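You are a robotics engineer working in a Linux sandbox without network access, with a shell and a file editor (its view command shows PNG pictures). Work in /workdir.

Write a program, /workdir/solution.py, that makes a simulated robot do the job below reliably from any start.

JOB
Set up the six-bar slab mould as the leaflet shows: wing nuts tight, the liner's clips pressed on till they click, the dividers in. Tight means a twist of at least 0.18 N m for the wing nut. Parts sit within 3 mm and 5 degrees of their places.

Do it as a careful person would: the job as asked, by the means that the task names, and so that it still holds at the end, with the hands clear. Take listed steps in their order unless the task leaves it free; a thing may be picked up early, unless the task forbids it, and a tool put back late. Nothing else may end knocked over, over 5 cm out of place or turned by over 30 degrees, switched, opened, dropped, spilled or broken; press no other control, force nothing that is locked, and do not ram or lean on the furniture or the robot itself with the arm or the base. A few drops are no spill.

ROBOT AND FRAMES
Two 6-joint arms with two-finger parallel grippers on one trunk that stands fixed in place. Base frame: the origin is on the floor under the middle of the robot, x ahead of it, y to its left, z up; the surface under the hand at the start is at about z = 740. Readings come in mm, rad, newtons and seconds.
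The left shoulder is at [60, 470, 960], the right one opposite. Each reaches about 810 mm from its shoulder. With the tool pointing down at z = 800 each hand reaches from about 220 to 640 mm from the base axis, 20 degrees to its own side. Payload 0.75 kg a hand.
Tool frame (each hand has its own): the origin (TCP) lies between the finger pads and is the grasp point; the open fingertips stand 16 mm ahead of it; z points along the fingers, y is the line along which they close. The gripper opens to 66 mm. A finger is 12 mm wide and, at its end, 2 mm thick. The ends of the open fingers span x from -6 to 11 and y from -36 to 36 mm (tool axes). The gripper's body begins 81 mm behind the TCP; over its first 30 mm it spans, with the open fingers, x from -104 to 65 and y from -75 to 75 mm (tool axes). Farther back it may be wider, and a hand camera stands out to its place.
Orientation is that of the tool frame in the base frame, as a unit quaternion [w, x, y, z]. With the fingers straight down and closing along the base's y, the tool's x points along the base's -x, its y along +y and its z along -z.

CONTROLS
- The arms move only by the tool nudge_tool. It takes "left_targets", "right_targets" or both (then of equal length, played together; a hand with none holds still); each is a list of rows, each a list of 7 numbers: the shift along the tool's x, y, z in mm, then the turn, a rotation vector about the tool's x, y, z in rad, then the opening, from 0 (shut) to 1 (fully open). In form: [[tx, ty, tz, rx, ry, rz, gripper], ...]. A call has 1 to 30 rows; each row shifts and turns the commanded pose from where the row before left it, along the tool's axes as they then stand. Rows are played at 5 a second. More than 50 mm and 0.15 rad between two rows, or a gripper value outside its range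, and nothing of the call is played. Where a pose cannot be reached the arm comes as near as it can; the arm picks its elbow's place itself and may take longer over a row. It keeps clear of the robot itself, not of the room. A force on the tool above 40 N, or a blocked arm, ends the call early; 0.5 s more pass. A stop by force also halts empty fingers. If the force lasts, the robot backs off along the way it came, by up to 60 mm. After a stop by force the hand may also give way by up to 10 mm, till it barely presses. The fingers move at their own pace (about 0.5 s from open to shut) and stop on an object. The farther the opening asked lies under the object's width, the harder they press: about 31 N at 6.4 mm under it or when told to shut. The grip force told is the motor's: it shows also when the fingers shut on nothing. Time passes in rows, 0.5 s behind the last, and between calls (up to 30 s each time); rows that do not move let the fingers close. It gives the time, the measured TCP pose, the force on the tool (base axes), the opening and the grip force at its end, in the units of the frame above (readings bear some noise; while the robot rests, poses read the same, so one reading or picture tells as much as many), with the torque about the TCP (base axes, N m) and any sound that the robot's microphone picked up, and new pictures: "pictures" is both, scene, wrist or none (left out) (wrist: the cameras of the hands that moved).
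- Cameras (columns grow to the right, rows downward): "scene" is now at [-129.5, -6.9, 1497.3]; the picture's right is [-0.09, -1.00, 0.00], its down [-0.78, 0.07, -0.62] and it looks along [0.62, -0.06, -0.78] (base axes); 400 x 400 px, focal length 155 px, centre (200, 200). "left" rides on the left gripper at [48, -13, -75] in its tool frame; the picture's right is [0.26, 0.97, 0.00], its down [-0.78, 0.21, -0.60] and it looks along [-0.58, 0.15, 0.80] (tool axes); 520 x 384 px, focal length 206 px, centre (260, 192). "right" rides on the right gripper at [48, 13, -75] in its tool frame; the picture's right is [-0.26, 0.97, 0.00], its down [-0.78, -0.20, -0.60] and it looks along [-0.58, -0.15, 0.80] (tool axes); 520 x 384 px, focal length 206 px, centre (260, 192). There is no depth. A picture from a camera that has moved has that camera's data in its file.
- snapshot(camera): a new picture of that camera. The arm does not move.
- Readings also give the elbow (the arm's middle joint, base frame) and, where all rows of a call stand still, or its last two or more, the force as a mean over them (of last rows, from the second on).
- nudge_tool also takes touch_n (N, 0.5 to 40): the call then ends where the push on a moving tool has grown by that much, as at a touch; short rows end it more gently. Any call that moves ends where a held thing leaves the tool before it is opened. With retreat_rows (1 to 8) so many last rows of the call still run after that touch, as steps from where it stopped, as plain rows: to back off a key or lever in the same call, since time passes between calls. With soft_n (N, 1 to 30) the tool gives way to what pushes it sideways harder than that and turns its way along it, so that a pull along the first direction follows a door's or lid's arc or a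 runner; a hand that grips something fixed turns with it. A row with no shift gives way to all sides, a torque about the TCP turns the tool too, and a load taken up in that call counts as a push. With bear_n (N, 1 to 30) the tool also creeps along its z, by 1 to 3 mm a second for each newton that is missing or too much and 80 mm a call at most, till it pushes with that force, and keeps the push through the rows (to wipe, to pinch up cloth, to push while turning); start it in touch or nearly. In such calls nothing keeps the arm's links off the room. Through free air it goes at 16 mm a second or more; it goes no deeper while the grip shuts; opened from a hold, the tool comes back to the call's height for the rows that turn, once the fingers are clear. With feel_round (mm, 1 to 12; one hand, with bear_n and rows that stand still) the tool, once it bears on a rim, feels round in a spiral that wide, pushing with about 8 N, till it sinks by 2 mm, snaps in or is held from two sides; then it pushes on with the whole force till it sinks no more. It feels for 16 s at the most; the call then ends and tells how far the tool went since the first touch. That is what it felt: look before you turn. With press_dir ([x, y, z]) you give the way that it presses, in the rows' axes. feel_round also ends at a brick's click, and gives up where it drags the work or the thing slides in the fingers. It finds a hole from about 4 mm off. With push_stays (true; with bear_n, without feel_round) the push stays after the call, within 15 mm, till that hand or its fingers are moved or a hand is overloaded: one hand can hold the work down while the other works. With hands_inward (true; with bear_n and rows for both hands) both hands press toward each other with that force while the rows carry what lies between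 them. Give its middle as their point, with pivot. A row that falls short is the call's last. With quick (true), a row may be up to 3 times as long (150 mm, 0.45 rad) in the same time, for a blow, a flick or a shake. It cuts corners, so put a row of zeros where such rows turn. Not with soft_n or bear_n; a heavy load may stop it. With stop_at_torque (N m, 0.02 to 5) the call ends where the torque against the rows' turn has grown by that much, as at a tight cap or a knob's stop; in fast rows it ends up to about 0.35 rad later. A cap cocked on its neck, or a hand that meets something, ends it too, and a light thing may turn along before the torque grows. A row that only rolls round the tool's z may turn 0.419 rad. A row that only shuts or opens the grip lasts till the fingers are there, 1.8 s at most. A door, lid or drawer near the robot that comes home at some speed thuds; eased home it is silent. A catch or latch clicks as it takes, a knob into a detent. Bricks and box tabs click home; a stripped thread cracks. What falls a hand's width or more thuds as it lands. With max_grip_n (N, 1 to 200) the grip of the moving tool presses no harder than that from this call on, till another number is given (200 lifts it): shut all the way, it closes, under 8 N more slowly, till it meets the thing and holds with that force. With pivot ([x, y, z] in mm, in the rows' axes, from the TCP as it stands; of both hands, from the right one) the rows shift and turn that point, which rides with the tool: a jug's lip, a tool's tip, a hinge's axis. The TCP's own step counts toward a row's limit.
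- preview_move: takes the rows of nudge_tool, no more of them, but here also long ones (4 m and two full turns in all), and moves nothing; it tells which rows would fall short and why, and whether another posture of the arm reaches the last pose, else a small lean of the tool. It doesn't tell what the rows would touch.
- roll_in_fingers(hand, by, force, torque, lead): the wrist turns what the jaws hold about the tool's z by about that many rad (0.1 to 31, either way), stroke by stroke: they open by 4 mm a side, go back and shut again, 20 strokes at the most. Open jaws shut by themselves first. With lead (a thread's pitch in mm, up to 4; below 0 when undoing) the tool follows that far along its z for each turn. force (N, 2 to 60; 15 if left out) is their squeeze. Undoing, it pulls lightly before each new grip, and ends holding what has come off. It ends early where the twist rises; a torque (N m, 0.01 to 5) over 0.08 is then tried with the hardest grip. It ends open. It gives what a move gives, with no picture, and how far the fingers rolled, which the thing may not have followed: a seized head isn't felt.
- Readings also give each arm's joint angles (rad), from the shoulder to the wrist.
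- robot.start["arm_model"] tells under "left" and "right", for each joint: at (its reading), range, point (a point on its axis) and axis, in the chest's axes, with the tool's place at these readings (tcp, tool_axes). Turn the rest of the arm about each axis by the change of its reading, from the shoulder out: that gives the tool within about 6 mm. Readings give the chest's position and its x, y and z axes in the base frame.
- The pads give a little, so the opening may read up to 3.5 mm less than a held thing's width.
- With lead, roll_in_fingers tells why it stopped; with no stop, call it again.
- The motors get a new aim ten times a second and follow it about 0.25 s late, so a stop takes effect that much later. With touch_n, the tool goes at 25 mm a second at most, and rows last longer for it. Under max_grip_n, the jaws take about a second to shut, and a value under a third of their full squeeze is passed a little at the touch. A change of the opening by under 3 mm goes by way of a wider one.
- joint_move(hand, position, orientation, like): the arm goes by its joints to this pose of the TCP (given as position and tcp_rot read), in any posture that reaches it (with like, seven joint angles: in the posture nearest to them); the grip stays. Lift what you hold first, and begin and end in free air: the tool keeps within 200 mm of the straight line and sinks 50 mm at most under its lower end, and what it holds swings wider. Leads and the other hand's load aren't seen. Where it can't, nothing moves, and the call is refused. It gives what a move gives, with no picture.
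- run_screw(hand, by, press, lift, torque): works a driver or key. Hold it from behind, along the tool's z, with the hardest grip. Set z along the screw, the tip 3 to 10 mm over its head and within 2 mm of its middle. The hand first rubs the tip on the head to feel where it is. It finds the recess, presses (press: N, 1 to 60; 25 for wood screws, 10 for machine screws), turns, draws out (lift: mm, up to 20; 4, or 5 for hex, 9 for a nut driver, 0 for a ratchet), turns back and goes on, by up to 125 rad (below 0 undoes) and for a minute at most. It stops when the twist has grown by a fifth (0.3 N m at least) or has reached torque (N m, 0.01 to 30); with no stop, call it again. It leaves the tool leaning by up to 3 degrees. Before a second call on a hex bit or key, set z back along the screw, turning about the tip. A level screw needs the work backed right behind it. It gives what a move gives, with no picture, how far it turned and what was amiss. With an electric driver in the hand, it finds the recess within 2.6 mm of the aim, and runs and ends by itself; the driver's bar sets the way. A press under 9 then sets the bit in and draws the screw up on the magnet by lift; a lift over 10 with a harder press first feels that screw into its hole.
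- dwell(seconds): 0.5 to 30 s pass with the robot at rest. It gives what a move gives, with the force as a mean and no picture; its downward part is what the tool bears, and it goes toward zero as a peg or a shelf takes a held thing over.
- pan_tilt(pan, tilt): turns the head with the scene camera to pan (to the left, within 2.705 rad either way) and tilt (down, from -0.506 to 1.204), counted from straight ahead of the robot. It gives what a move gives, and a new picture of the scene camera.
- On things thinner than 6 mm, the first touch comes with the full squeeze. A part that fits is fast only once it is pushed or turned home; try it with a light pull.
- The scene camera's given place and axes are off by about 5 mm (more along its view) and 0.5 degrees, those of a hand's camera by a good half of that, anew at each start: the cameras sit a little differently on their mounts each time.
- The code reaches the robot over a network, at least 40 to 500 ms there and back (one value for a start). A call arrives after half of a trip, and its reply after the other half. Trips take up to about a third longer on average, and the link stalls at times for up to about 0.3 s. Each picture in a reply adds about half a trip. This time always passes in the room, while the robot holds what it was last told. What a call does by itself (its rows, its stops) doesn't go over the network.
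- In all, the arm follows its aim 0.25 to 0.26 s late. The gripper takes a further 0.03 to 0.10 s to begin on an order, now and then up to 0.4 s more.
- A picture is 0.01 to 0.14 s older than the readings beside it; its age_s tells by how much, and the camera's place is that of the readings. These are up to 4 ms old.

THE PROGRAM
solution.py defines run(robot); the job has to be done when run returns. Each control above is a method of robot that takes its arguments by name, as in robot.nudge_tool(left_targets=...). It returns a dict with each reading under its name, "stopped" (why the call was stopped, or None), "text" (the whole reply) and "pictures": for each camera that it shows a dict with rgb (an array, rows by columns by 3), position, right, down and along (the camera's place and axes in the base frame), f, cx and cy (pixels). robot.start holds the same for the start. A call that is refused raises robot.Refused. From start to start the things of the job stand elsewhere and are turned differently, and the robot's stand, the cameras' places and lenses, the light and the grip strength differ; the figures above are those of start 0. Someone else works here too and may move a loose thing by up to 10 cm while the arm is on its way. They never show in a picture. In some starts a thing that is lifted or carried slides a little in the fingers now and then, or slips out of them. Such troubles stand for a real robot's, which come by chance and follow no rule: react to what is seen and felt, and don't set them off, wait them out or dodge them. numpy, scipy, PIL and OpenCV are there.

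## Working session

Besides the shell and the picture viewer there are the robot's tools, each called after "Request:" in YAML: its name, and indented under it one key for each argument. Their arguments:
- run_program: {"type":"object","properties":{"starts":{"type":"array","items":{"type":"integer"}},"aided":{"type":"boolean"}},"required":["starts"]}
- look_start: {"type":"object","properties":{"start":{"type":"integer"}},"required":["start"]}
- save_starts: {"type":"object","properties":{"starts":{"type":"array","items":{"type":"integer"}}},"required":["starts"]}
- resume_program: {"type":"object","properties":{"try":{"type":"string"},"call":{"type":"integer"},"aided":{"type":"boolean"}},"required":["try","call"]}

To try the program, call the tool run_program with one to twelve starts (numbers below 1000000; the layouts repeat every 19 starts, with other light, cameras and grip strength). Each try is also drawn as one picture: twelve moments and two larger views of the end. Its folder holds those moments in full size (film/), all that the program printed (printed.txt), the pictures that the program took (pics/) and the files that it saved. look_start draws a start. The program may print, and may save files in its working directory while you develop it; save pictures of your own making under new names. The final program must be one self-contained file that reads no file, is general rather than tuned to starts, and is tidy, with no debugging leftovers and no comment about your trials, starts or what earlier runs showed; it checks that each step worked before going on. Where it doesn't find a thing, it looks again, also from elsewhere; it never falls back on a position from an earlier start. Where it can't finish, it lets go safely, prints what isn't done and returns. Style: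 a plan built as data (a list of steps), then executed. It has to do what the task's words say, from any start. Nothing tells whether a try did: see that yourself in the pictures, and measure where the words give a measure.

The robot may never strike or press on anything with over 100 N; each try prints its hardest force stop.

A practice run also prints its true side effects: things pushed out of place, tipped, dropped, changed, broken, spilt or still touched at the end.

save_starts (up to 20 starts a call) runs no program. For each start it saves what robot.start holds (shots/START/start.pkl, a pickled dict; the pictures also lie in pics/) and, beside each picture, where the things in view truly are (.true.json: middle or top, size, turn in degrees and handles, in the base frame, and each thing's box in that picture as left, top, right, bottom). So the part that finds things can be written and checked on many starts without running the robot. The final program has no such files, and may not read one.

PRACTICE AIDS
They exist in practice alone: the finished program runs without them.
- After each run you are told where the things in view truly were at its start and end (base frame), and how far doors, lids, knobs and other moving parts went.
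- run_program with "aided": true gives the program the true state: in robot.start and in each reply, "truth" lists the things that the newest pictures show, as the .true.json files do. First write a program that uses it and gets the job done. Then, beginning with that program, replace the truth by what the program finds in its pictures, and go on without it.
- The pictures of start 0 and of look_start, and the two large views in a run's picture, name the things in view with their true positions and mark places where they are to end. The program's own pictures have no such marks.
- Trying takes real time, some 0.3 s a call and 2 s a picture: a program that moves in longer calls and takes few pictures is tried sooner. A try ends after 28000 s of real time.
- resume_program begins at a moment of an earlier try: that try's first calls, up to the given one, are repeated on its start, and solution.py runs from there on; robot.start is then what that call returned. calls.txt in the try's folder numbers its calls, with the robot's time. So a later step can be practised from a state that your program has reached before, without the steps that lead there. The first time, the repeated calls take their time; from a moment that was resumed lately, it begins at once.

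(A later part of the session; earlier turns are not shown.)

```bash
cd /workdir; cat src/a_geometry.py src/d_arm.py src/f_moves.py
```

```text
"""Set up the six-bar slab mould with two soft arms and their hand cameras.

All poses are 4x4 matrices in the frame of the green board: origin in the middle of its top, x away from the
robot, y to the left, z up, in mm. One Kalman filter holds the poses of the parts and the errors of both arms,
and every hand picture corrects it by the edges of the parts' models. PLAN, at the end, lists the work.
"""
from collections import Counter
from contextlib import suppress
from dataclasses import dataclass
from functools import lru_cache
from itertools import chain, islice, product

import cv2
import numpy as np
from scipy import ndimage
from scipy.spatial import ConvexHull, cKDTree
from scipy.spatial.transform import Rotation


class Trouble(Exception):
    """A step did not work out."""


# ---------------------------------------------------------------- poses

X, Y, Z = np.eye(3)
DEGREE = np.pi / 180


def frame(rotation=None, origin=(0, 0, 0)):
    pose = np.eye(4)
    if rotation is not None:
        pose[:3, :3] = rotation
    pose[:3, 3] = origin
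    return pose


def shift(x=0.0, y=0.0, z=0.0):
    return frame(None, (x, y, z))


def turn(axis, angle):
    """Rotation about axis 0, 1 or 2; an array of angles gives an array of poses."""
    angle = np.asarray(angle, float)
    pose = np.broadcast_to(np.eye(4), angle.shape + (4, 4)).copy()
    i, j = (axis + 1) % 3, (axis + 2) % 3
    pose[..., i, i] = pose[..., j, j] = np.cos(angle)
    pose[..., j, i] = np.sin(angle)
    pose[..., i, j] = -np.sin(angle)
    return pose


def inverse(pose):
    return np.linalg.inv(pose)


def apply(pose, points):
    return np.asarray(points, float) @ np.swapaxes(pose[..., :3, :3], -1, -2) + (
        pose[:3, 3] if pose.ndim == 2 else pose[..., None, :3, 3])


def from_vector(step):
    return frame(Rotation.from_rotvec(step[3:]).as_matrix(), step[:3])


def to_vector(pose):
    return np.r_[pose[:3, 3], Rotation.from_matrix(pose[:3, :3]).as_rotvec()]


def adjoint(pose):
    """Carries a small motion (shift, turn) from the axes of a pose to the outer ones."""
    rotation, result = pose[:3, :3], np.zeros((6, 6))
    result[:3, :3] = result[3:, 3:] = rotation
    result[:3, 3:] = np.cross(pose[:3, 3], rotation.T).T
    return result


def norm(vectors):
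    return np.linalg.norm(vectors, axis=-1)


def unit(vectors):
    return vectors / (norm(vectors)[..., None] + 1e-12)


def heading(pose):
    return np.arctan2(pose[1, 0], pose[0, 0])


def spread(shift_mm, turn_degrees):
    """Covariance of a pose from standard deviations, each one number or three."""
    return np.diag(np.r_[np.ones(3) * shift_mm, np.ones(3) * turn_degrees * DEGREE] ** 2)


def settled(pose, floor):
    """The upright pose nearest to this one, standing at the floor's height."""
    return shift(pose[0, 3], pose[1, 3], floor) @ turn(2, heading(pose))


# ---------------------------------------------------------------- one arm

FULL_OPENING = 66.0
UPPER_ARM, FOREARM, HAND_LENGTH = np.hypot(60, 300), 300.0, 200.0
JOINT_RANGE = np.array([[-1.2, 2.2], [-1.7, 1.21], [0.1, 2.9], [-2.9, 2.9], [-1.75, 2.0], [-2.98, 2.98]])
SAG = np.array([0, 2.65, 2.0, 19, 7, 0]) * 1e-3  # rad for each N m of weight
FRICTION = np.array([6, 4.5, 3, 1, 1, 3]) * 1e-3  # rad that a joint trails its command
FRICTION_BY_LOAD = np.array([0, 1, 1, 0, 0, 0]) * 1e-3
LEVER = np.array([500, 500, 400, 120, 200, 80])  # roughly how far the hand moves for one rad of each joint
FOREARM_SKIN = rod(0, 0, 42, (0, FOREARM), 'black').skin(20)


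def read_pose(reply, name):
    return frame(Rotation.from_quat(np.roll(reply[name + '_tcp_rot'], -1)).as_matrix(), reply[name + '_position'])


def read_camera(picture):
    axes = np.column_stack([picture[axis] for axis in ('right', 'down', 'along')])
    return frame(Rotation.from_matrix(axes).as_matrix(), picture['position'])


class Arm:
    """Kinematics of an arm, with what has been learnt about its errors."""

    def __init__(self, name, side, reply, board):
        self.name, self.side = name, side
        self.shoulder = shift(60, 470 * side, 960)
        self.base = inverse(board) @ self.shoulder
        self.offsets, self.wobble = np.zeros(6), np.zeros(6)
        self.held, self.grasp, self.hold, self.grip = None, None, 0.0, FULL_OPENING
        self.sightings, self.tints = 0, []
        self.read(reply)
        self.mount = inverse(self.shoulder @ self.links(self.joints)[6]) @ read_camera(reply['pictures'][name])
        self.aim = None  # the joint angles of the commanded pose, while they are known

    def links(self, joints):
        """Frames of the six joints and of the tool, from the shoulder."""
        pose, frames = np.eye(4), []
        for i, link in enumerate((0, 0, (60, 0, 300), (0, 0, FOREARM), 0, 0)):
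            angle = joints[..., i]
            pose = pose @ frame(None, link) @ (turn(1, angle) if i in (1, 2, 4) else turn(2, -self.side * angle))
            frames.append(pose)
        return frames + [pose @ shift(z=HAND_LENGTH)]

    def axes(self, frames):
        """A point on each joint's axis, and its direction."""
        return (np.array([pose[:3, 3] for pose in frames[:6]]),
                np.array([pose[:3, 1] if i in (1, 2, 4) else -self.side * pose[:3, 2] for i, pose in enumerate(frames[:6])]))

    def read(self, reply):
        """Takes the joint angles from a reply, refined by its finer reading of the tool's place."""
        joints = np.delete(reply[self.name + '_joint angles'], 2)
        frames = self.links(joints)
        origins, axes = self.axes(frames)
        jacobian = np.cross(axes, frames[6][:3, 3] - origins).T
        miss = reply[self.name + '_position'] - apply(self.shoulder, frames[6][:3, 3])
        self.joints = joints + jacobian.T @ np.linalg.solve(jacobian @ jacobian.T + 300 ** 2 * np.eye(3), miss)
        self.opening = reply[self.name + '_grip_width']
        self.twist = reply[self.name + '_ft_torque'] @ frames[6][:3, 2]

    def tool(self, joints=None):
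        joints = self.joints if joints is None else joints
        return self.base @ self.links(joints + self.offsets)[6] @ from_vector(self.wobble)

    def camera(self):
        return self.tool() @ self.mount

    def solve(self, poses, near=None):
        """Joint angles for tool poses, and how awkward they are: infinitely so out of reach."""
        poses = inverse(self.base) @ poses @ inverse(from_vector(self.wobble))
        wrist = poses[..., :3, 3] - HAND_LENGTH * poses[..., :3, 2]
        distance, bend = norm(wrist), np.arctan2(60, 300)
        yaw = np.arctan2(wrist[..., 1], wrist[..., 0])
        shoulder = np.arctan2(norm(wrist[..., :2]), wrist[..., 2]) - bend - np.arccos(
            np.clip((UPPER_ARM ** 2 + distance ** 2 - FOREARM ** 2) / (2 * UPPER_ARM * distance), -1, 1))
        elbow = bend + np.arccos(np.clip((distance ** 2 - UPPER_ARM ** 2 - FOREARM ** 2) / (2 * UPPER_ARM * FOREARM), -1, 1))
        rest = inverse(turn(2, yaw) @ turn(1, shoulder + elbow)) @ poses
        choices = np.stack([np.stack([
            -self.side * yaw, shoulder, elbow, -self.side * np.arctan2(s * rest[..., 1, 2], s * rest[..., 0, 2]),
            s * np.arccos(np.clip(rest[..., 2, 2], -1, 1)),
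            -self.side * np.arctan2(s * rest[..., 2, 1], -s * rest[..., 2, 0])], -1) for s in BOTH]) - self.offsets
        room = np.minimum(choices - JOINT_RANGE[:, 0], JOINT_RANGE[:, 1] - choices).min(-1)
        cost = (np.maximum(distance - 570, 0) / 20) ** 2 + 3 * np.exp(-(choices[..., 4] / 0.25) ** 2)
        cost = cost + 0.15 * choices[..., 3] ** 2 + 1.5 * (choices[..., 4] < 0) + np.exp(-np.maximum(room, 0) / 0.1)
        cost = np.where((room > 0) & (distance < 603), cost, np.inf)
        flipped = np.argmin(cost if near is None else norm((choices - near)[..., :5]), axis=0) == 1
        return np.where(flipped[..., None], choices[1], choices[0]), np.where(flipped, cost[1], cost[0])

    def weight(self, joints, push=0.0):
        """Torque about each joint, in N m, of gravity and of pushing down with so many newtons."""
        frames = self.links(joints)
        point = apply(self.held.place, self.held.kind.shape.centre) if self.held else (0, 0, 16)
        masses = [(1, 0.8, (42, 0, 210)), (2, 0.75, (0, 0, 195)), (6, 0.9, (-8, 0, -110)),
                  (6, (self.held.kind.mass if self.held else 0.0) - push / 9.81, point)]
        origins, axes = self.axes(frames)
        return sum((np.cross(apply(frames[link], centre) - origins, -9.81e-3 * mass * Z) * axes).sum(1)
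                   * (np.arange(6) <= link) for link, mass, centre in masses)

    def command(self, joints, before, push=0.0):
        """The command that brings the soft joints from `before` to `joints`."""
        weight = self.weight(joints, push)
        way = np.clip((joints - before) * LEVER / 0.3, -1, 1)
        return joints - SAG * weight + way * (FRICTION + FRICTION_BY_LOAD * np.abs(weight))

    def shape(self, opening=None):
        return hand_shape(round(self.opening if opening is None else opening), self.side)

    def cloud(self, joints, step=12, opening=None):
        """Points on the hand, on what it holds and on the forearm."""
        points = self.shape(opening).skin(step)
        if self.held:
            points = np.vstack([points, apply(self.held.place, self.held.kind.shape.skin(step))])
        frames = self.links(joints + self.offsets)
        return np.concatenate([apply(self.base @ frames[6], points), apply(self.base @ frames[2], FOREARM_SKIN)], -2)


# ---------------------------------------------------------------- moving the arms and looking

SIGHT = turn(1, -0.3)  # the direction in the tool's axes in which a hand's camera sees past the fingers
REST = np.array([0.1, -0.35, 1.75, 0, 1.35, 0])


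def grid(*values):
    return [axis.ravel() for axis in np.meshgrid(*values, indexing='ij')]


def effort(change):
    """The size of a change of joint angles, as mm of travel."""
    return np.maximum(norm(change * LEVER), 250 * norm(change[..., 3:]))


def along(stops, top_speed, least_speed):
    """Joint angles along a polyline, in steps that grow to top_speed and shrink again toward its end."""
    marks = np.r_[0, np.cumsum(effort(np.diff(stops, axis=0)) + 1e-6)]
    places = [0.0]
    while places[-1] < marks[-1]:
        places.append(places[-1] + np.clip(min(30 + places[-1], 0.55 * (marks[-1] - places[-1])), least_speed, top_speed))
    places = np.array(places[1:]) * marks[-1] / places[-1]
    return np.column_stack([np.interp(places, marks, joint) for joint in np.transpose(stops)])


class Mover:
    """Moves the arms clear of things and of each other, and keeps the world up to date."""

    def __init__(self, robot, world):
        self.robot, self.world = robot, world
        self.clicks = 0  # how many clips were heard to snap on, and not to pop off again

    def take_in(self, mover, reply):
        """Reads the reply to an arm's move, and notices what has left a hand."""
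        self.world.read(reply)
        sounds = reply['text'].partition('heard:')[2].partition('\n')[0]
        self.clicks += sounds.count('snap') - sounds.count('pop')
        if reply['stopped']:
            mover.aim = None
        for arm in self.world.arms:
            part = arm.held
            if part and arm.opening < 0.6:
                self.world.lose(part)
                raise Trouble('the %s slipped out of the fingers' % part.kind.name)
            if part and arm.grasp and arm.opening < 0.85 * arm.hold - 2:
                arm.grasp = None
                raise Trouble('the %s turned in the fingers' % part.kind.name)

    def sync(self, arm, joints):
        """Goes to joint angles by an absolute move, after which the commanded pose is known."""
        aim = arm.command(joints, arm.joints)
        pose = arm.shoulder @ arm.links(aim)[6]
        try:
            reply = self.robot.joint_move(
                hand=arm.name, position=pose[:3, 3].tolist(), like=np.insert(aim, 2, 0).tolist(),
                orientation=np.roll(Rotation.from_matrix(pose[:3, :3]).as_quat(), 1).tolist())
        except self.robot.Refused as refusal:
            note('refused', str(refusal), arm.joints, joints, self.world.other(arm).joints)
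            raise Trouble('the %s arm refuses a move: %s' % (arm.name, refusal))
        arm.aim = aim
        self.take_in(arm, reply)
        if reply['stopped']:
            raise Trouble('the %s arm was stopped: %s' % (arm.name, reply['stopped']))

    def rows(self, arm, aim, grip):
        """Rows of nudge_tool that take the commanded pose to new joint angles."""
        count = 1
        while True:
            poses = arm.links(np.linspace(arm.aim, aim, count + 1))[6]
            steps = np.array([to_vector(step) for step in inverse(poses[:-1]) @ poses[1:]])
            if norm(steps[:, :3]).max() < 145 and norm(steps[:, 3:]).max() < 0.44:
                arm.aim = aim
                return [step.tolist() + [grip / FULL_OPENING] for step in steps]
            count += 1

    def play(self, arm, path, grip=None, push=0.0, look=False, rest=0, **options):
        """Runs through joint angles, a row for each; `grip` is the opening and `push` a downward force,
        each one number for all rows or one for each. Returns the view if it looks, else the reply."""
        if arm.aim is None:
            self.sync(arm, arm.joints)
        rows, before = [], arm.joints
        for joints, opening, force in zip(path, np.broadcast_to(arm.grip if grip is None else grip, len(path)),
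                                          np.broadcast_to(push, len(path))):
            arm.grip = float(np.clip(opening, 0, FULL_OPENING))
            rows += self.rows(arm, arm.aim if joints is None else arm.command(joints, before, force), arm.grip)
            before = before if joints is None else joints
        rows += [[0.0] * 6 + [arm.grip / FULL_OPENING]] * max(rest, int(look))
        if (norm(np.array(rows)[:, :6].reshape(-1, 2, 3)) > (49, 0.148)).any():
            options['quick'] = True
        for first in range(0, len(rows), 30):
            pictures = dict(pictures='wrist') if look and first + 30 >= len(rows) else {}
            reply = self.robot.nudge_tool(**{arm.name + '_targets': rows[first:first + 30]}, **pictures, **options)
            self.take_in(arm, reply)
            if reply['stopped']:
                raise Trouble('the %s arm was stopped: %s' % (arm.name, reply['stopped']))
            if 'out of reach' in reply['text']:
                arm.aim = None
                raise Trouble('the %s arm cannot reach a pose' % arm.name)
        return self.world.absorb(arm, reply['pictures'][arm.name]) if look else reply

    def roll(self, arm, angle, step, torque):
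        """Rolls the wrist alone to a joint angle; tells whether it met this torque on the way."""
        change = angle - arm.aim[5]
        count = int(abs(change) / step) + 1
        rows = [[0, 0, 0, 0, 0, -arm.side * change / count, arm.grip / FULL_OPENING]] * count
        reply = self.robot.nudge_tool(**{arm.name + '_targets': rows}, stop_at_torque=torque)
        arm.aim = np.r_[arm.aim[:5], angle]
        self.take_in(arm, reply)
        return bool(reply['stopped'])

    def look(self, arm):
        return self.world.absorb(arm, self.robot.snapshot(camera=arm.name)['pictures'][arm.name])

    def straight(self, arm, poses, step=20.0, joints=None):
        """Joint angles along straight lines through tool poses, from where the arm is or from `joints`."""
        joints = arm.joints if joints is None else joints
        start, path = arm.tool(joints), []
        for pose in poses:
            change = to_vector(inverse(start) @ pose)
            count = int(max(norm(change[:3]) / step, norm(change[3:]) / 0.12)) + 1
            for k in range(1, count + 1):
                before, joints = joints, arm.solve(start @ from_vector(change * k / count), joints)[0]
                if np.abs(joints - before).max() > 1:
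                    raise Trouble('the %s wrist cannot follow a straight line' % arm.name)
                path.append(np.clip(joints, JOINT_RANGE[:, 0] - 0.05, JOINT_RANGE[:, 1] + 0.05))
            start = pose
        return path

    def apart(self, cloud, tree, margin):
        """Whether each cloud of points stays a margin away from the points of a tree."""
        return np.isinf(tree.query(cloud, distance_upper_bound=margin)[0]).all(-1)

    def route(self, arm, goal, avoid_other=True):
        """The stops of a free path to joint angles: direct, or with the arm raised from the shoulder on the way."""
        terrain, other = Terrain(self.world), self.world.other(arm)
        tree = cKDTree(other.cloud(other.joints))
        up = -np.eye(6)[1]
        lifts = sorted(product((0, 0.1, 0.22, 0.4, 0.6), repeat=2), key=sum)
        for (margin, gap), (first, last) in product(((2, 40), (1, 18)), lifts):
            stops = [arm.joints] + [arm.joints + first * up] * (first > 0) + [goal + last * up] * (last > 0) + [goal]
            clouds = arm.cloud(along(stops, 14, 14), 8)
            ends = np.minimum(np.arange(len(clouds)), np.arange(len(clouds))[::-1]) < 2
            if (terrain.clearance(clouds, np.where(ends, 0, margin)[:, None]) > 0).all() and (
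                    not avoid_other or self.apart(clouds[~ends, ::3], tree, gap).all()
                    and self.apart(clouds[ends, ::3], tree, 10).all()):
                return stops
        return None

    def follow(self, arm, stops, grip=None, look=False):
        """Goes along a route. Rows cannot steer through a straight wrist, so that stretch goes by the joints."""
        path = along(stops, 50 if arm.held else 80, 18)
        straight = np.flatnonzero(np.abs(path[:, 4]) < 0.25)
        if len(straight) or abs(arm.joints[4]) < 0.25:
            first, last = (straight[0], straight[-1]) if len(straight) else (0, -1)
            if first > 1:
                self.play(arm, path[:first])
            last = min(last + 1, len(path) - 1)
            for index in range(last, first - 1, -4)[::-1]:
                self.sync(arm, path[index])
            path = path[min(last + 1, len(path) - 1):]
        view = self.play(arm, path, grip, look=look)
        if np.abs(arm.joints - stops[-1]).max() > 0.1:
            arm.aim = None
            raise Trouble('the %s arm did not get where it was sent' % arm.name)
        return view

    def park(self, arm):
        stops = self.route(arm, REST)
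        if stops is None:
            raise Trouble('the %s arm finds no way back' % arm.name)
        self.follow(arm, stops)

    def travel(self, arm, goal, **options):
        """Goes to joint angles by a free route; the other arm makes way if it must."""
        stops = self.route(arm, goal)
        if stops is None and self.route(arm, goal, avoid_other=False):
            self.park(self.world.other(arm))
            stops = self.route(arm, goal)
        if stops is None:
            raise Trouble('the %s arm finds no free way' % arm.name)
        return self.follow(arm, stops, **options)

    def viewpoints(self, arm, target, distances):
        """Postures in which the camera faces a point, with their cost and the direction from the point to it."""
        azimuth, slant, roll, distance = grid(np.arange(0, 360, 30) * DEGREE, np.array([8, 25, 40, 55, 68]) * DEGREE,
                                              np.arange(0, 360, 30) * DEGREE, distances)
        rays = frame(None, target) @ turn(2, azimuth) @ turn(1, np.pi + slant) @ turn(2, roll)
        rays[:, :3, 3] -= rays[:, :3, 2] * distance[:, None]
        joints, cost = arm.solve(rays @ inverse(frame(SIGHT[:3, :3], arm.mount[:3, 3])))
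        cost = cost + norm((joints - arm.joints) * LEVER) / 300 + 1.5 * (joints[:, 4] < 0.25)
        within = np.isfinite(cost)
        return joints[within], cost[within], -rays[within, :3, 2]

    def survey(self, arm, spots, distances=(230, 280)):
        """Pictures of spots on the table from above, each in a new posture of the wrist."""
        views, postures = [], []
        for spot in spots:
            joints, cost, directions = self.viewpoints(arm, (*spot, 0), distances)
            cost += 10 * (1 - directions[:, 2])
            for posture in postures:
                cost += 1.5 * np.exp(-norm(joints[:, 3:] - posture[3:]) ** 2)
            postures.append(self.first_free(arm, joints, cost))
            views.append(self.travel(arm, postures[-1], grip=FULL_OPENING, look=True))
        return views

    def first_free(self, arm, joints, cost):
        terrain = Terrain(self.world)
        for index in np.argsort(cost)[:300]:
            if terrain.clearance(arm.cloud(joints[index], 8, FULL_OPENING), 2) > 8:
                return joints[index]
        raise Trouble('the %s hand finds no place to look from' % arm.name)
```

```bash
cd /workdir; cat src/h_plan.py src/j_job.py
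```

```text
# ---------------------------------------------------------------- choosing grasps

@dataclass(eq=False)
class Grasp:
    pose: np.ndarray  # of the tool, in the part's axes
    width: float
    cost: float
    firm: bool = True  # whether it is good for seating the part, not just for carrying it
    push: float = 0.0  # how hard the fingers bear on the table as they shut
    other: 'Grasp' = None  # what it has become if the fingers stop at that other width

    @property
    def opening(self):
        return min(self.width + 14, FULL_OPENING)


def pinches(tip, yaw, width, leans, cost=0.0):
    """Grasps from above, the fingers reaching down to `tip`; the jaws close along y turned by yaw, and lean about it."""
    return [Grasp(shift(*tip) @ turn(2, yaw + flip) @ shift(z=5 * abs(np.sin(lean * DEGREE)))
                  @ turn(1, np.pi + lean * DEGREE) @ shift(z=-16), width, cost + (lean / 40) ** 2)
            for lean in leans for flip in (0, np.pi)]


def plate_grasps(places, height, width, cost_per_mm):
    return [grasp for x in places for grasp in pinches((x, 0, height), 0, width, range(-60, 61, 15), abs(x) * cost_per_mm)]


def across_grasps(places, height, thickness, reach, firm=True):
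    """Grasps over the whole height of a plate, from either face, with the fingertips `reach` past its middle."""
    return [Grasp(shift(x, -reach * s, height / 2) @ turn(0, s * np.pi / 2) @ turn(1, slant * DEGREE) @ turn(2, flip)
                  @ shift(z=-16), height, 2 + abs(x) / 15 + (slant / 30) ** 2 + 12 / thickness, firm)
            for x, s, slant, flip in product(places, BOTH, (-30, -15, 0, 15, 30), (0, np.pi))]


def round_grasps(centre, axes, width, cost):
    """Grasps for carrying only, from all round the line along which the jaws close: the y of `axes`."""
    return [Grasp(shift(*centre) @ axes @ turn(2, flip) @ turn(1, angle * DEGREE) @ shift(z=past - 16), width, cost + 6 / past, False)
            for angle, flip, past in product(range(0, 360, 10), (0, np.pi), (2.5, 4.5, 7))]


def scoops(pose):
    """Grasps from wing tip to wing tip of a nut that lies on its side, with the fingers' lower corners on the table.
    Where one wing is lower than the other, the finger may pass over it and pinch the raised one."""
    (x, y, _), rolled = apply(pose, (0, 0, 12.5)), pose[2, 0]
    tilt = np.clip(rolled / 3, -0.06, 0.06)
    corner = inverse(pose) @ shift(x, y, ground(x, y) + 0.5 + 24 * abs(tilt)) @ turn(2, heading(pose)) @ turn(1, -tilt)
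    grasps = []
    for s, size in product(BOTH, range(0, 56, 4)):
        for lean, edge in ((size, 5), (-size, -6)):
            tool = (corner @ turn(2, s * np.pi / 2) @ shift(x=edge * np.exp(-size / 13))
                    @ turn(1, np.pi + lean * DEGREE) @ shift(x=edge, z=-16))
            grasps.append(Grasp(tool, 34, 1 + (size / 40) ** 2 + (size * rolled / 5) ** 2, False, 4.0,
                                Grasp(shift(x=11.9 * np.sign(rolled)) @ tool, 12, 0, False)))
    return grasps


def list_grasps(kind):
    if kind is LONG_WALL:
        return plate_grasps((-60, -30, 0, 30, 60), 40, 18, 1 / 15) + across_grasps((-30, -15, 0, 15, 30), 62, 18, 5)
    if kind is END_WALL:
        return plate_grasps((-55, -30, -15, 0, 15, 30, 55), 42, 12, 1 / 30) + across_grasps((-35, 0, 35), 62, 12, 4, False)
    if kind is LONG_DIVIDER:
        return plate_grasps((-55, -12, 0, 12, 55), 38, 3, 1 / 50) + across_grasps((-55, 0, 55), 56, 3, 1, False)
    if kind is SHORT_DIVIDER:
        return plate_grasps((-35, -20, 20, 35), 38, 3, 1 / 50) + across_grasps((-30, 30), 56, 3, 1, False)
    if kind is LINER:
        leans = range(-45, 46, 15)
        sides = [pinches((x, s * 62, 43), 0, 4, leans, abs(x) / 20) for x in (-25, 0, 25) for s in BOTH]
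        ends = [pinches((s * 92, y, 43), np.pi / 2, 4, leans, 4) for y in (-16, 16) for s in BOTH]
        return sum(sides + ends, [])
    if kind is CLIP:
        grasps = (pinches((0, 0, 20.5), np.pi / 2, 31.5, (-60, -56, -52, -46, -38, -30, -15, 0, 15, 30))
                  + pinches((0, 0, 20), 0, 28, (-45, -30, -15, 0, 15, 30), 0.5))
        for grasp in grasps:  # its length and its width look alike
            grasp.other = Grasp(turn(2, np.pi / 2) @ grasp.pose, 59.5 - grasp.width, 0)
        return grasps + round_grasps((0, 0, 21), turn(2, np.pi / 2), 31.5, 2) + round_grasps((0, 0, 21), np.eye(4), 28, 2)
    wings = [Grasp(grasp.pose, grasp.width, grasp.cost, False)
             for s in BOTH for grasp in pinches((s * 13, 0, 9.5), 0, 2.6, range(-45, 46, 15), 2)]
    return (pinches((0, 0, 1.5), 0, 12.6, (-40, -30, -20, -10, 0, 10, 20, 30)) + wings
            + round_grasps((0, 0, 12.5), turn(2, np.pi / 2), 35, 3))


@lru_cache(maxsize=None)
def grasps_of(kind):
    """The grasps of a kind of part in which only the fingers touch it."""
    def touches(grasp):
        body = np.vstack([solid.skin(12) for solid in hand_shape(0, 0).solids[6:]])
        return depth_outside(kind.shape, apply(grasp.pose, body)).min() < 4
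    return [grasp for grasp in list_grasps(kind) if not touches(grasp)]


@dataclass
class Seat:
    """Where a part is to go: it comes down from `entry` above a goal, and may be let go up to `early` above it.
    The hand must be able to turn it there by `twist` either way."""
    goals: list
    entry: float
    early: float
    twist: float = 0.0


@dataclass
class Move:
    """An arm with a grasp on a part that is at a pose; the part may be let go `early` mm above it."""
    arm: Arm
    grasp: Grasp
    pose: np.ndarray
    cost: float
    early: float = 0.0

    @property
    def tool(self):
        return self.pose @ self.grasp.pose


BACK_OFF = shift(z=-45)
SHOVE = 30.0


def come_to_rest(pose):
    """What becomes of a part that is let go on the board."""
    return settled(pose, 0.0) if pose[2, 2] > 0.75 else pose


def cheapest(moves, count=1):
    return sorted(moves, key=lambda move: move.cost)[:count]


class Planner:
    """Finds how a part gets to its seat: directly, by setting it down for a new grasp, or from hand to hand."""

    def __init__(self, world, part, shunned=()):
        self.world, self.part, self.shunned = world, part, shunned
        self.terrain, self.grasps = Terrain(world, [part]), grasps_of(part.kind)
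        self.leeway = 2.5 * bool(part.holder)  # a real grasp may reach a little deeper than the planned one
        if part.kind is NUT and part.pose[2, 2] < 0.5 and not part.holder:
            self.grasps = self.grasps + scoops(part.pose)

    def reach(self, arm, tools, lift, twisted=()):
        """The cost of working at tool poses, which includes backing off from them, lifting and twisting."""
        joints, cost = arm.solve(tools)
        for near in (tools @ BACK_OFF, shift(z=lift) @ tools, *twisted):
            there, more = arm.solve(near, joints)
            cost = cost + 0.3 * more + np.where(np.abs(there - joints).max(-1) < 0.8, 0, np.inf)
        return cost

    def crowding(self, arm, tool, opening):
        """The cost of having little room round the hand: infinite where there is none."""
        tools = np.array([tool @ shift(z=-back) for back in (0, 15, 45)])
        for margin, cost in ((2, 0.0), (1, 4.0)):
            if self.terrain.hand_clearance(arm, tools, opening, margin).min() > -self.leeway:
                return cost
        return np.inf

    def candidates(self, arm, grasps, poses, lift, twist=0.0):
        """Moves that are within reach, the cheapest first; obstacles are not yet regarded."""
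        holds, places = np.array([grasp.pose for grasp in grasps]), np.reshape(poses, (-1, 1, 4, 4))
        cost = self.reach(arm, places @ holds, lift, [places @ turn(2, s * twist) @ holds for s in BOTH if twist])
        cost += [grasp.cost + 3 * self.shunned.count(grasp) for grasp in grasps]
        order = np.argsort(cost, axis=None)[:np.isfinite(cost).sum()]
        return [Move(arm, grasps[j], poses[i], cost[i, j]) for i, j in zip(*np.unravel_index(order, cost.shape))]

    def picks(self):
        moves = [move for arm in self.world.arms for move in self.candidates(arm, self.grasps, [self.part.pose], 40)]
        for move in moves:
            move.cost += self.crowding(move.arm, move.tool, move.grasp.opening)
        return [move for move in moves if np.isfinite(move.cost)]

    def placings(self, seat, arms, grasps):
        """For each arm, grasp and goal the best move that seats the part."""
        found, grasps = {}, [grasp for grasp in grasps if grasp.firm]
        for arm, early in product(arms if grasps else (), np.linspace(0, seat.early, int(seat.early / 5) + 1)):
            for goal_number, goal in enumerate(seat.goals):
                for move in self.candidates(arm, grasps, [shift(z=early) @ goal], seat.entry + 8 - early, seat.twist):
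                    key, cost = (arm.name, goal_number, move.grasp), move.cost + early / 25
                    least = found[key].cost if key in found else np.inf
                    if cost < least - 0.5:
                        cost += self.crowding(arm, move.tool, min(move.grasp.width + 8, FULL_OPENING))
                        if cost < least:
                            found[key] = Move(arm, move.grasp, goal, cost, early)
        return list(found.values())

    def free_spots(self, rests=None):
        """Poses on the board in which the part would be free: in the given rests, else upright or about to tip so."""
        kind = self.part.kind
        xs, ys = (np.arange(kind.shape.low[i] - 3, kind.shape.high[i] + 5, 4) for i in (0, 1))
        foot = np.column_stack(grid(xs, ys, [10.5]))
        poses = np.array([shift(x, y) @ turn(2, yaw * DEGREE) for x, y, yaw in zip(*grid(
            (-128, -100, -20, 60), np.arange(-210, 400, 35), np.arange(0, 360, 30)))])
        points = apply(poses, foot)
        poses = poses[(self.terrain.clearance(points, 2) > 0) & (points[..., 0].min(1) > -152)]
        if rests is None:
            angles = (0, -14, 14, -26, 26) if kind.small and self.part.pose[2, 2] < 0.5 else (0,)
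            rests = [kind.resting(turn(0, angle * DEGREE)) for angle in angles]
        return (poses[:, None] @ np.array(rests)).reshape(-1, 4, 4)

    def by_table(self, takes, placings, rests=None):
        """The best (cost, take, setting down, placing) with a new grasp on the board in between."""
        spots, best, legs = self.free_spots(rests), [], []
        for ends, poses in ((takes, spots), (placings, np.array([come_to_rest(spot) for spot in spots]).reshape(-1, 4, 4))):
            costs = np.array([self.reach(end.arm, poses @ end.grasp.pose, 40) + end.cost for end in ends])
            for end, cost in zip(ends, costs):
                lowest = apply(poses @ end.grasp.pose, end.arm.shape(end.grasp.opening).points)[..., 2].min(1)
                cost += np.where(lowest > -self.leeway * (ends is takes), 20 * (1 - poses[:, 2, 2]), np.inf)
            legs.append((ends, poses, costs))
        for spot in np.argsort(sum(costs.min(0) for _, _, costs in legs))[:60]:
            chosen = [next(((costs[i, spot], ends[i]) for i in np.argsort(costs[:, spot])[:12] if np.isfinite(costs[i, spot])
                            and self.crowding(ends[i].arm, poses[spot] @ ends[i].grasp.pose, ends[i].grasp.opening) < 9), None)
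                      for ends, poses, costs in legs]
            if all(chosen):
                (first, take), (second, placing) = chosen
                best.append((first + second + 4, take, Move(take.arm, take.grasp, spots[spot], 0), placing))
                if len(best) > 5:
                    break
        return min(best, key=lambda way: way[0], default=None)

    def aside(self, takes):
        """The best way to move a nut that lies on its side to where a hand has room to set it upright."""
        rest = NUT.resting(turn(0, np.copysign(118, self.part.pose[2, 1]) * DEGREE))
        grasps = sorted(scoops(rest), key=lambda grasp: grasp.pose[2, 2])[:6]
        return self.by_table(takes, [Move(arm, grasp, rest, 10 + 30 * (1 + grasp.pose[2, 2]))
                                     for arm, grasp in product(self.world.arms, grasps)], [rest])

    def parking(self):
        """The best move that sets the held part down on a free spot: upright if possible, else as it is held."""
        arm, as_held = self.part.holder, [self.part.kind.resting(frame(self.part.pose[:3, :3]))]
        for rests, height in ((None, 0), (as_held, 0), (as_held, 8)):
            spots = shift(z=height) @ self.free_spots(rests)
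            for move in self.candidates(arm, [Grasp(inverse(self.part.place), arm.opening, 0)], spots, 40)[:200]:
                if self.crowding(arm, move.tool, move.grasp.opening) < 9:
                    return move
        return None

    def press(self, spot):
        """The best move that puts the tips of shut fingers on a spot, their breadth across its x if possible."""
        pokes = [grasp for yaw in range(0, 180, 30) for grasp in pinches(
            (0, 0, 0), yaw * DEGREE, 0, range(-60, 61, 10), abs(yaw - 90) / 45)]
        moves = cheapest([move for arm in self.world.arms for move in self.candidates(arm, pokes, [spot], 40)], 100)
        return next((move for move in moves if self.crowding(move.arm, shift(z=5) @ move.tool, 0) < 9), None)

    def shove(self):
        """The best stroke (arm, tool poses, shift of the part) of shut fingers that gives the part more room."""
        points, middle, strokes = apply(self.part.pose, self.part.kind.shape.points), self.part.middle, []
        floor, ways = points[:, 2].min(), turn(2, np.arange(0, 360, 30) * DEGREE)
        foot = np.c_[points[:, :2], np.full(len(points), floor + 2.5)]
        around = foot[:, None, None] + ways[:, :3, 0] * np.array([10, 20, 35])[:, None, None]
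        pokes = [grasp for yaw in (0, np.pi / 2) for grasp in pinches((0, 0, 0), yaw, 0, range(-45, 46, 15))]
        for way in ways:
            push = SHOVE * way[:3, 0]
            room = np.mean(self.terrain.clearance((around + push)[..., None, :], 0) > 0)
            start = np.r_[middle[:2], floor] - (((middle - points) @ way[:3, 0]).max() + 7) * way[:3, 0]
            step_up = max(-self.terrain.clearance(start[None], 2) - 10, 0)
            if step_up < 11 and self.terrain.clearance(foot + push, 0) > 0 and (middle + push)[0] > min(middle[0] - 1, -120):
                stops = [frame(way[:3, :3], start + offset) for offset in ((step_up + 3.5) * Z, 0.4 * push + 1.5 * Z, 1.3 * push + 1.5 * Z)]
                for move in cheapest([move for arm in self.world.arms for move in self.candidates(arm, pokes, stops[:1], 40)], 20):
                    tools = [stop @ move.grasp.pose for stop in stops]
                    cost = move.cost + self.crowding(move.arm, tools[0], 0) + self.crowding(move.arm, shift(z=2) @ tools[-1], 0)
                    strokes += [(cost / 50 - room + 0.1 * way[0, 0] * (middle[0] > 100), move.arm, tools, push)] if cost < 99 else []
        return min(strokes, key=lambda stroke: stroke[0])[1:] if strokes else None

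    def by_air(self, takes, placings):
        """The best (cost, take, passing on, placing) with the other hand taking over in the air."""
        if not placings:
            return None
        middle = np.mean([arm.base[:3, 3] for arm in self.world.arms], 0)
        poses = np.array([shift(middle[0] + x, middle[1] + y, 150) @ turn(2, yaw * DEGREE) @ turn(0, tilt * DEGREE)
                          for x, y, yaw, tilt in zip(*grid((300, 380), (-100, 0, 100), range(0, 360, 30), (-50, -30, 0, 30, 50)))])
        poses = np.concatenate([poses @ twin for twin in self.part.kind.twins if twin[2, 2] * self.part.pose[2, 2] > -0.5])
        costs = [np.array([self.reach(end.arm, poses @ end.grasp.pose, 10) + end.cost for end in ends])
                 for ends in (takes, placings)]
        total = costs[0][:, None] + costs[1] + 3 * (1 - np.abs(poses[:, 2, 2]))
        total[np.equal.outer([end.arm.side for end in takes], [end.arm.side for end in placings])] = np.inf
        best = total.min(2)
        for i, j in zip(*np.unravel_index(np.argsort(best, axis=None)[:min(1500, np.isfinite(best).sum())], best.shape)):
            if self.side_by_side(takes[i].grasp, placings[j].grasp):
                for k in np.argsort(total[i, j])[:3]:
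                    if np.isfinite(total[i, j, k]) and self.arms_clear(poses[k], takes[i], placings[j]):
                        return total[i, j, k] + 6, takes[i], Move(placings[j].arm, placings[j].grasp, poses[k], 0), placings[j]
        return None

    def relays(self, placings):
        """Holds of the other arm from which the part can be passed on for one of the best placings."""
        return [Move(self.world.other(move.arm), grasp, move.pose, move.cost + grasp.cost + 8)
                for move in cheapest(placings, 2) for grasp in cheapest(self.grasps, 50) if self.side_by_side(grasp, move.grasp)]

    def arms_clear(self, pose, *moves):
        """Whether both arms can hold the part at this pose."""
        clouds = [move.arm.cloud(move.arm.solve(pose @ move.grasp.pose)[0]) for move in moves]
        return min(self.terrain.clearance(cloud, 2) for cloud in clouds) > 5 and all(
            cKDTree(a).query(b[-len(FOREARM_SKIN):])[0].min() > 50 for a, b in (clouds, clouds[::-1]))

    @staticmethod
    def side_by_side(first, second):
        """Whether two hands can hold a part with these grasps at once."""
        between = inverse(first.pose) @ second.pose
        if norm(between[:3, 3]) < 25:
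            return False
        points = hand_shape(round(second.opening), 0).skin(10)
        points = np.vstack([apply(between @ shift(z=-back), points) for back in (0, 40)])
        return np.isinf(hand_tree(round(first.opening)).query(points, distance_upper_bound=12)[0]).all()

    def way(self, seat):
        """(cost, take, stop on the way or None, placing); `take` is the present grasp if the part is in a hand."""
        part, placings = self.part, self.placings(seat, self.world.arms, self.grasps)
        if part.holder:
            firm = bool(part.holder.grasp and part.holder.grasp.firm)
            takes = [Move(part.holder, Grasp(inverse(part.place), part.holder.opening, 0, firm), part.pose, 0)]
            direct = [(takes[0], move) for move in self.placings(seat, [part.holder], [takes[0].grasp])]
        else:
            takes = self.picks()
            direct = [(take, move) for take, move in product(takes, placings) if take.arm is move.arm and take.grasp is move.grasp]
        ways = [(take.cost + move.cost, take, None, move) for take, move in direct]
        if takes and placings and min((way[0] for way in ways), default=np.inf) > cheapest(placings)[0].cost + 7:
            takes, placings = cheapest(takes, 80), cheapest(placings, 40)
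            if part.kind in (END_WALL, LINER, NUT, CLIP):
                ways.append(self.by_table(takes, placings))
            if part.kind is NUT and part.pose[2, 2] < 0.5 and not any(ways):
                ways.append(self.aside(takes))
            if part.kind not in (NUT, CLIP):
                ways.append(self.by_air(takes, placings))
                if not any(ways):
                    ways.append(self.by_air(takes, self.relays(placings)))
        return min(filter(None, ways), key=lambda way: way[0], default=None)


@lru_cache(maxsize=None)
def hand_tree(opening):
    return cKDTree(hand_shape(opening, 0).skin(5))


# ---------------------------------------------------------------- the job

@dataclass(eq=False)
class Step:
    """Something to do. For a part it tells the place on the base: x, y, z and turn; see Seat for `entry` and `early`."""
    name: str
    action: callable
    kind: Kind = None
    place: tuple = None
    entry: float = 0.0
    early: float = 0.0
    guide: Kind = None  # the seated part that it goes into, if that has play on the base


FAR, NEAR, LEFT, RIGHT = 1, -1, 1, -1
CORNERS = {'near left': (NEAR, LEFT), 'near right': (NEAR, RIGHT), 'far left': (FAR, LEFT), 'far right': (FAR, RIGHT)}
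CLIP_X, CLIP_Y, DIVIDER_FOOT = 71.5, 62.0, BASE_TOP + LINER_FLOOR
ATTEMPTS = 8

PLAN = [
    Step('find the parts', Fitter.find_parts),
    Step('put on the far long wall', Fitter.insert, LONG_WALL, (FAR * STUD_X, 0, BASE_TOP, 90), 70, 55),
    Step('put on the near long wall', Fitter.insert, LONG_WALL, (NEAR * STUD_X, 0, BASE_TOP, -90), 70, 55),
    Step('put in the right end wall', Fitter.insert, END_WALL, (0, RIGHT * GROOVE_Y, BASE_TOP, 0), 62, 30),
    Step('put in the left end wall', Fitter.insert, END_WALL, (0, LEFT * GROOVE_Y, BASE_TOP, 0), 62, 30),
    *[Step('%s the %s wing nut' % (verb, corner), action, NUT, (x * STUD_X, y * STUD_Y, WALL_TOP, None), 8, 7)
      for corner, (x, y) in CORNERS.items() for verb, action in (('start', Fitter.start_nut), ('tighten', Fitter.tighten))],
    Step('put in the liner', Fitter.insert, LINER, (0, 0, BASE_TOP, 90), 62, 35),
    *[Step('press on the %s clip' % corner, Fitter.insert, CLIP, (x * CLIP_X, y * CLIP_Y, WALL_TOP - 15.5, 90), 15.5)
      for corner, (x, y) in reversed(CORNERS.items())],
    Step('put in the long divider', Fitter.insert, LONG_DIVIDER, (0, 0, DIVIDER_FOOT, 90), 58, 20, LINER),
    Step('put in the left short divider', Fitter.insert, SHORT_DIVIDER, (0, LEFT * 30, DIVIDER_FOOT, 0), 58, 20, LONG_DIVIDER),
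    Step('put in the right short divider', Fitter.insert, SHORT_DIVIDER, (0, RIGHT * 30, DIVIDER_FOOT, 0), 58, 20, LONG_DIVIDER),
    Step('check the mould', Fitter.review),
]


def run(robot):
    fitter = Fitter(robot, World(robot.start, find_board(robot.start['pictures']['scene'])))
    results, attempts = {}, Counter()

    def undone():
        return [step for step in PLAN if step not in results or results[step] and not results[step].seated]

    while undone() and attempts[undone()[0]] < ATTEMPTS:
        step = undone()[0]
        attempts[step] += 1
        try:
            results[step] = step.action(fitter, step)
        except (Trouble, robot.Refused, ValueError) as trouble:
            print('%s: %s' % (step.name, trouble))
            fitter.recover(anew=attempts[step] % 2 == 0)
    fitter.stand_back()
    print('Not done: %s.' % ', '.join(step.name for step in undone()) if undone() else 'The mould is set up.')
```

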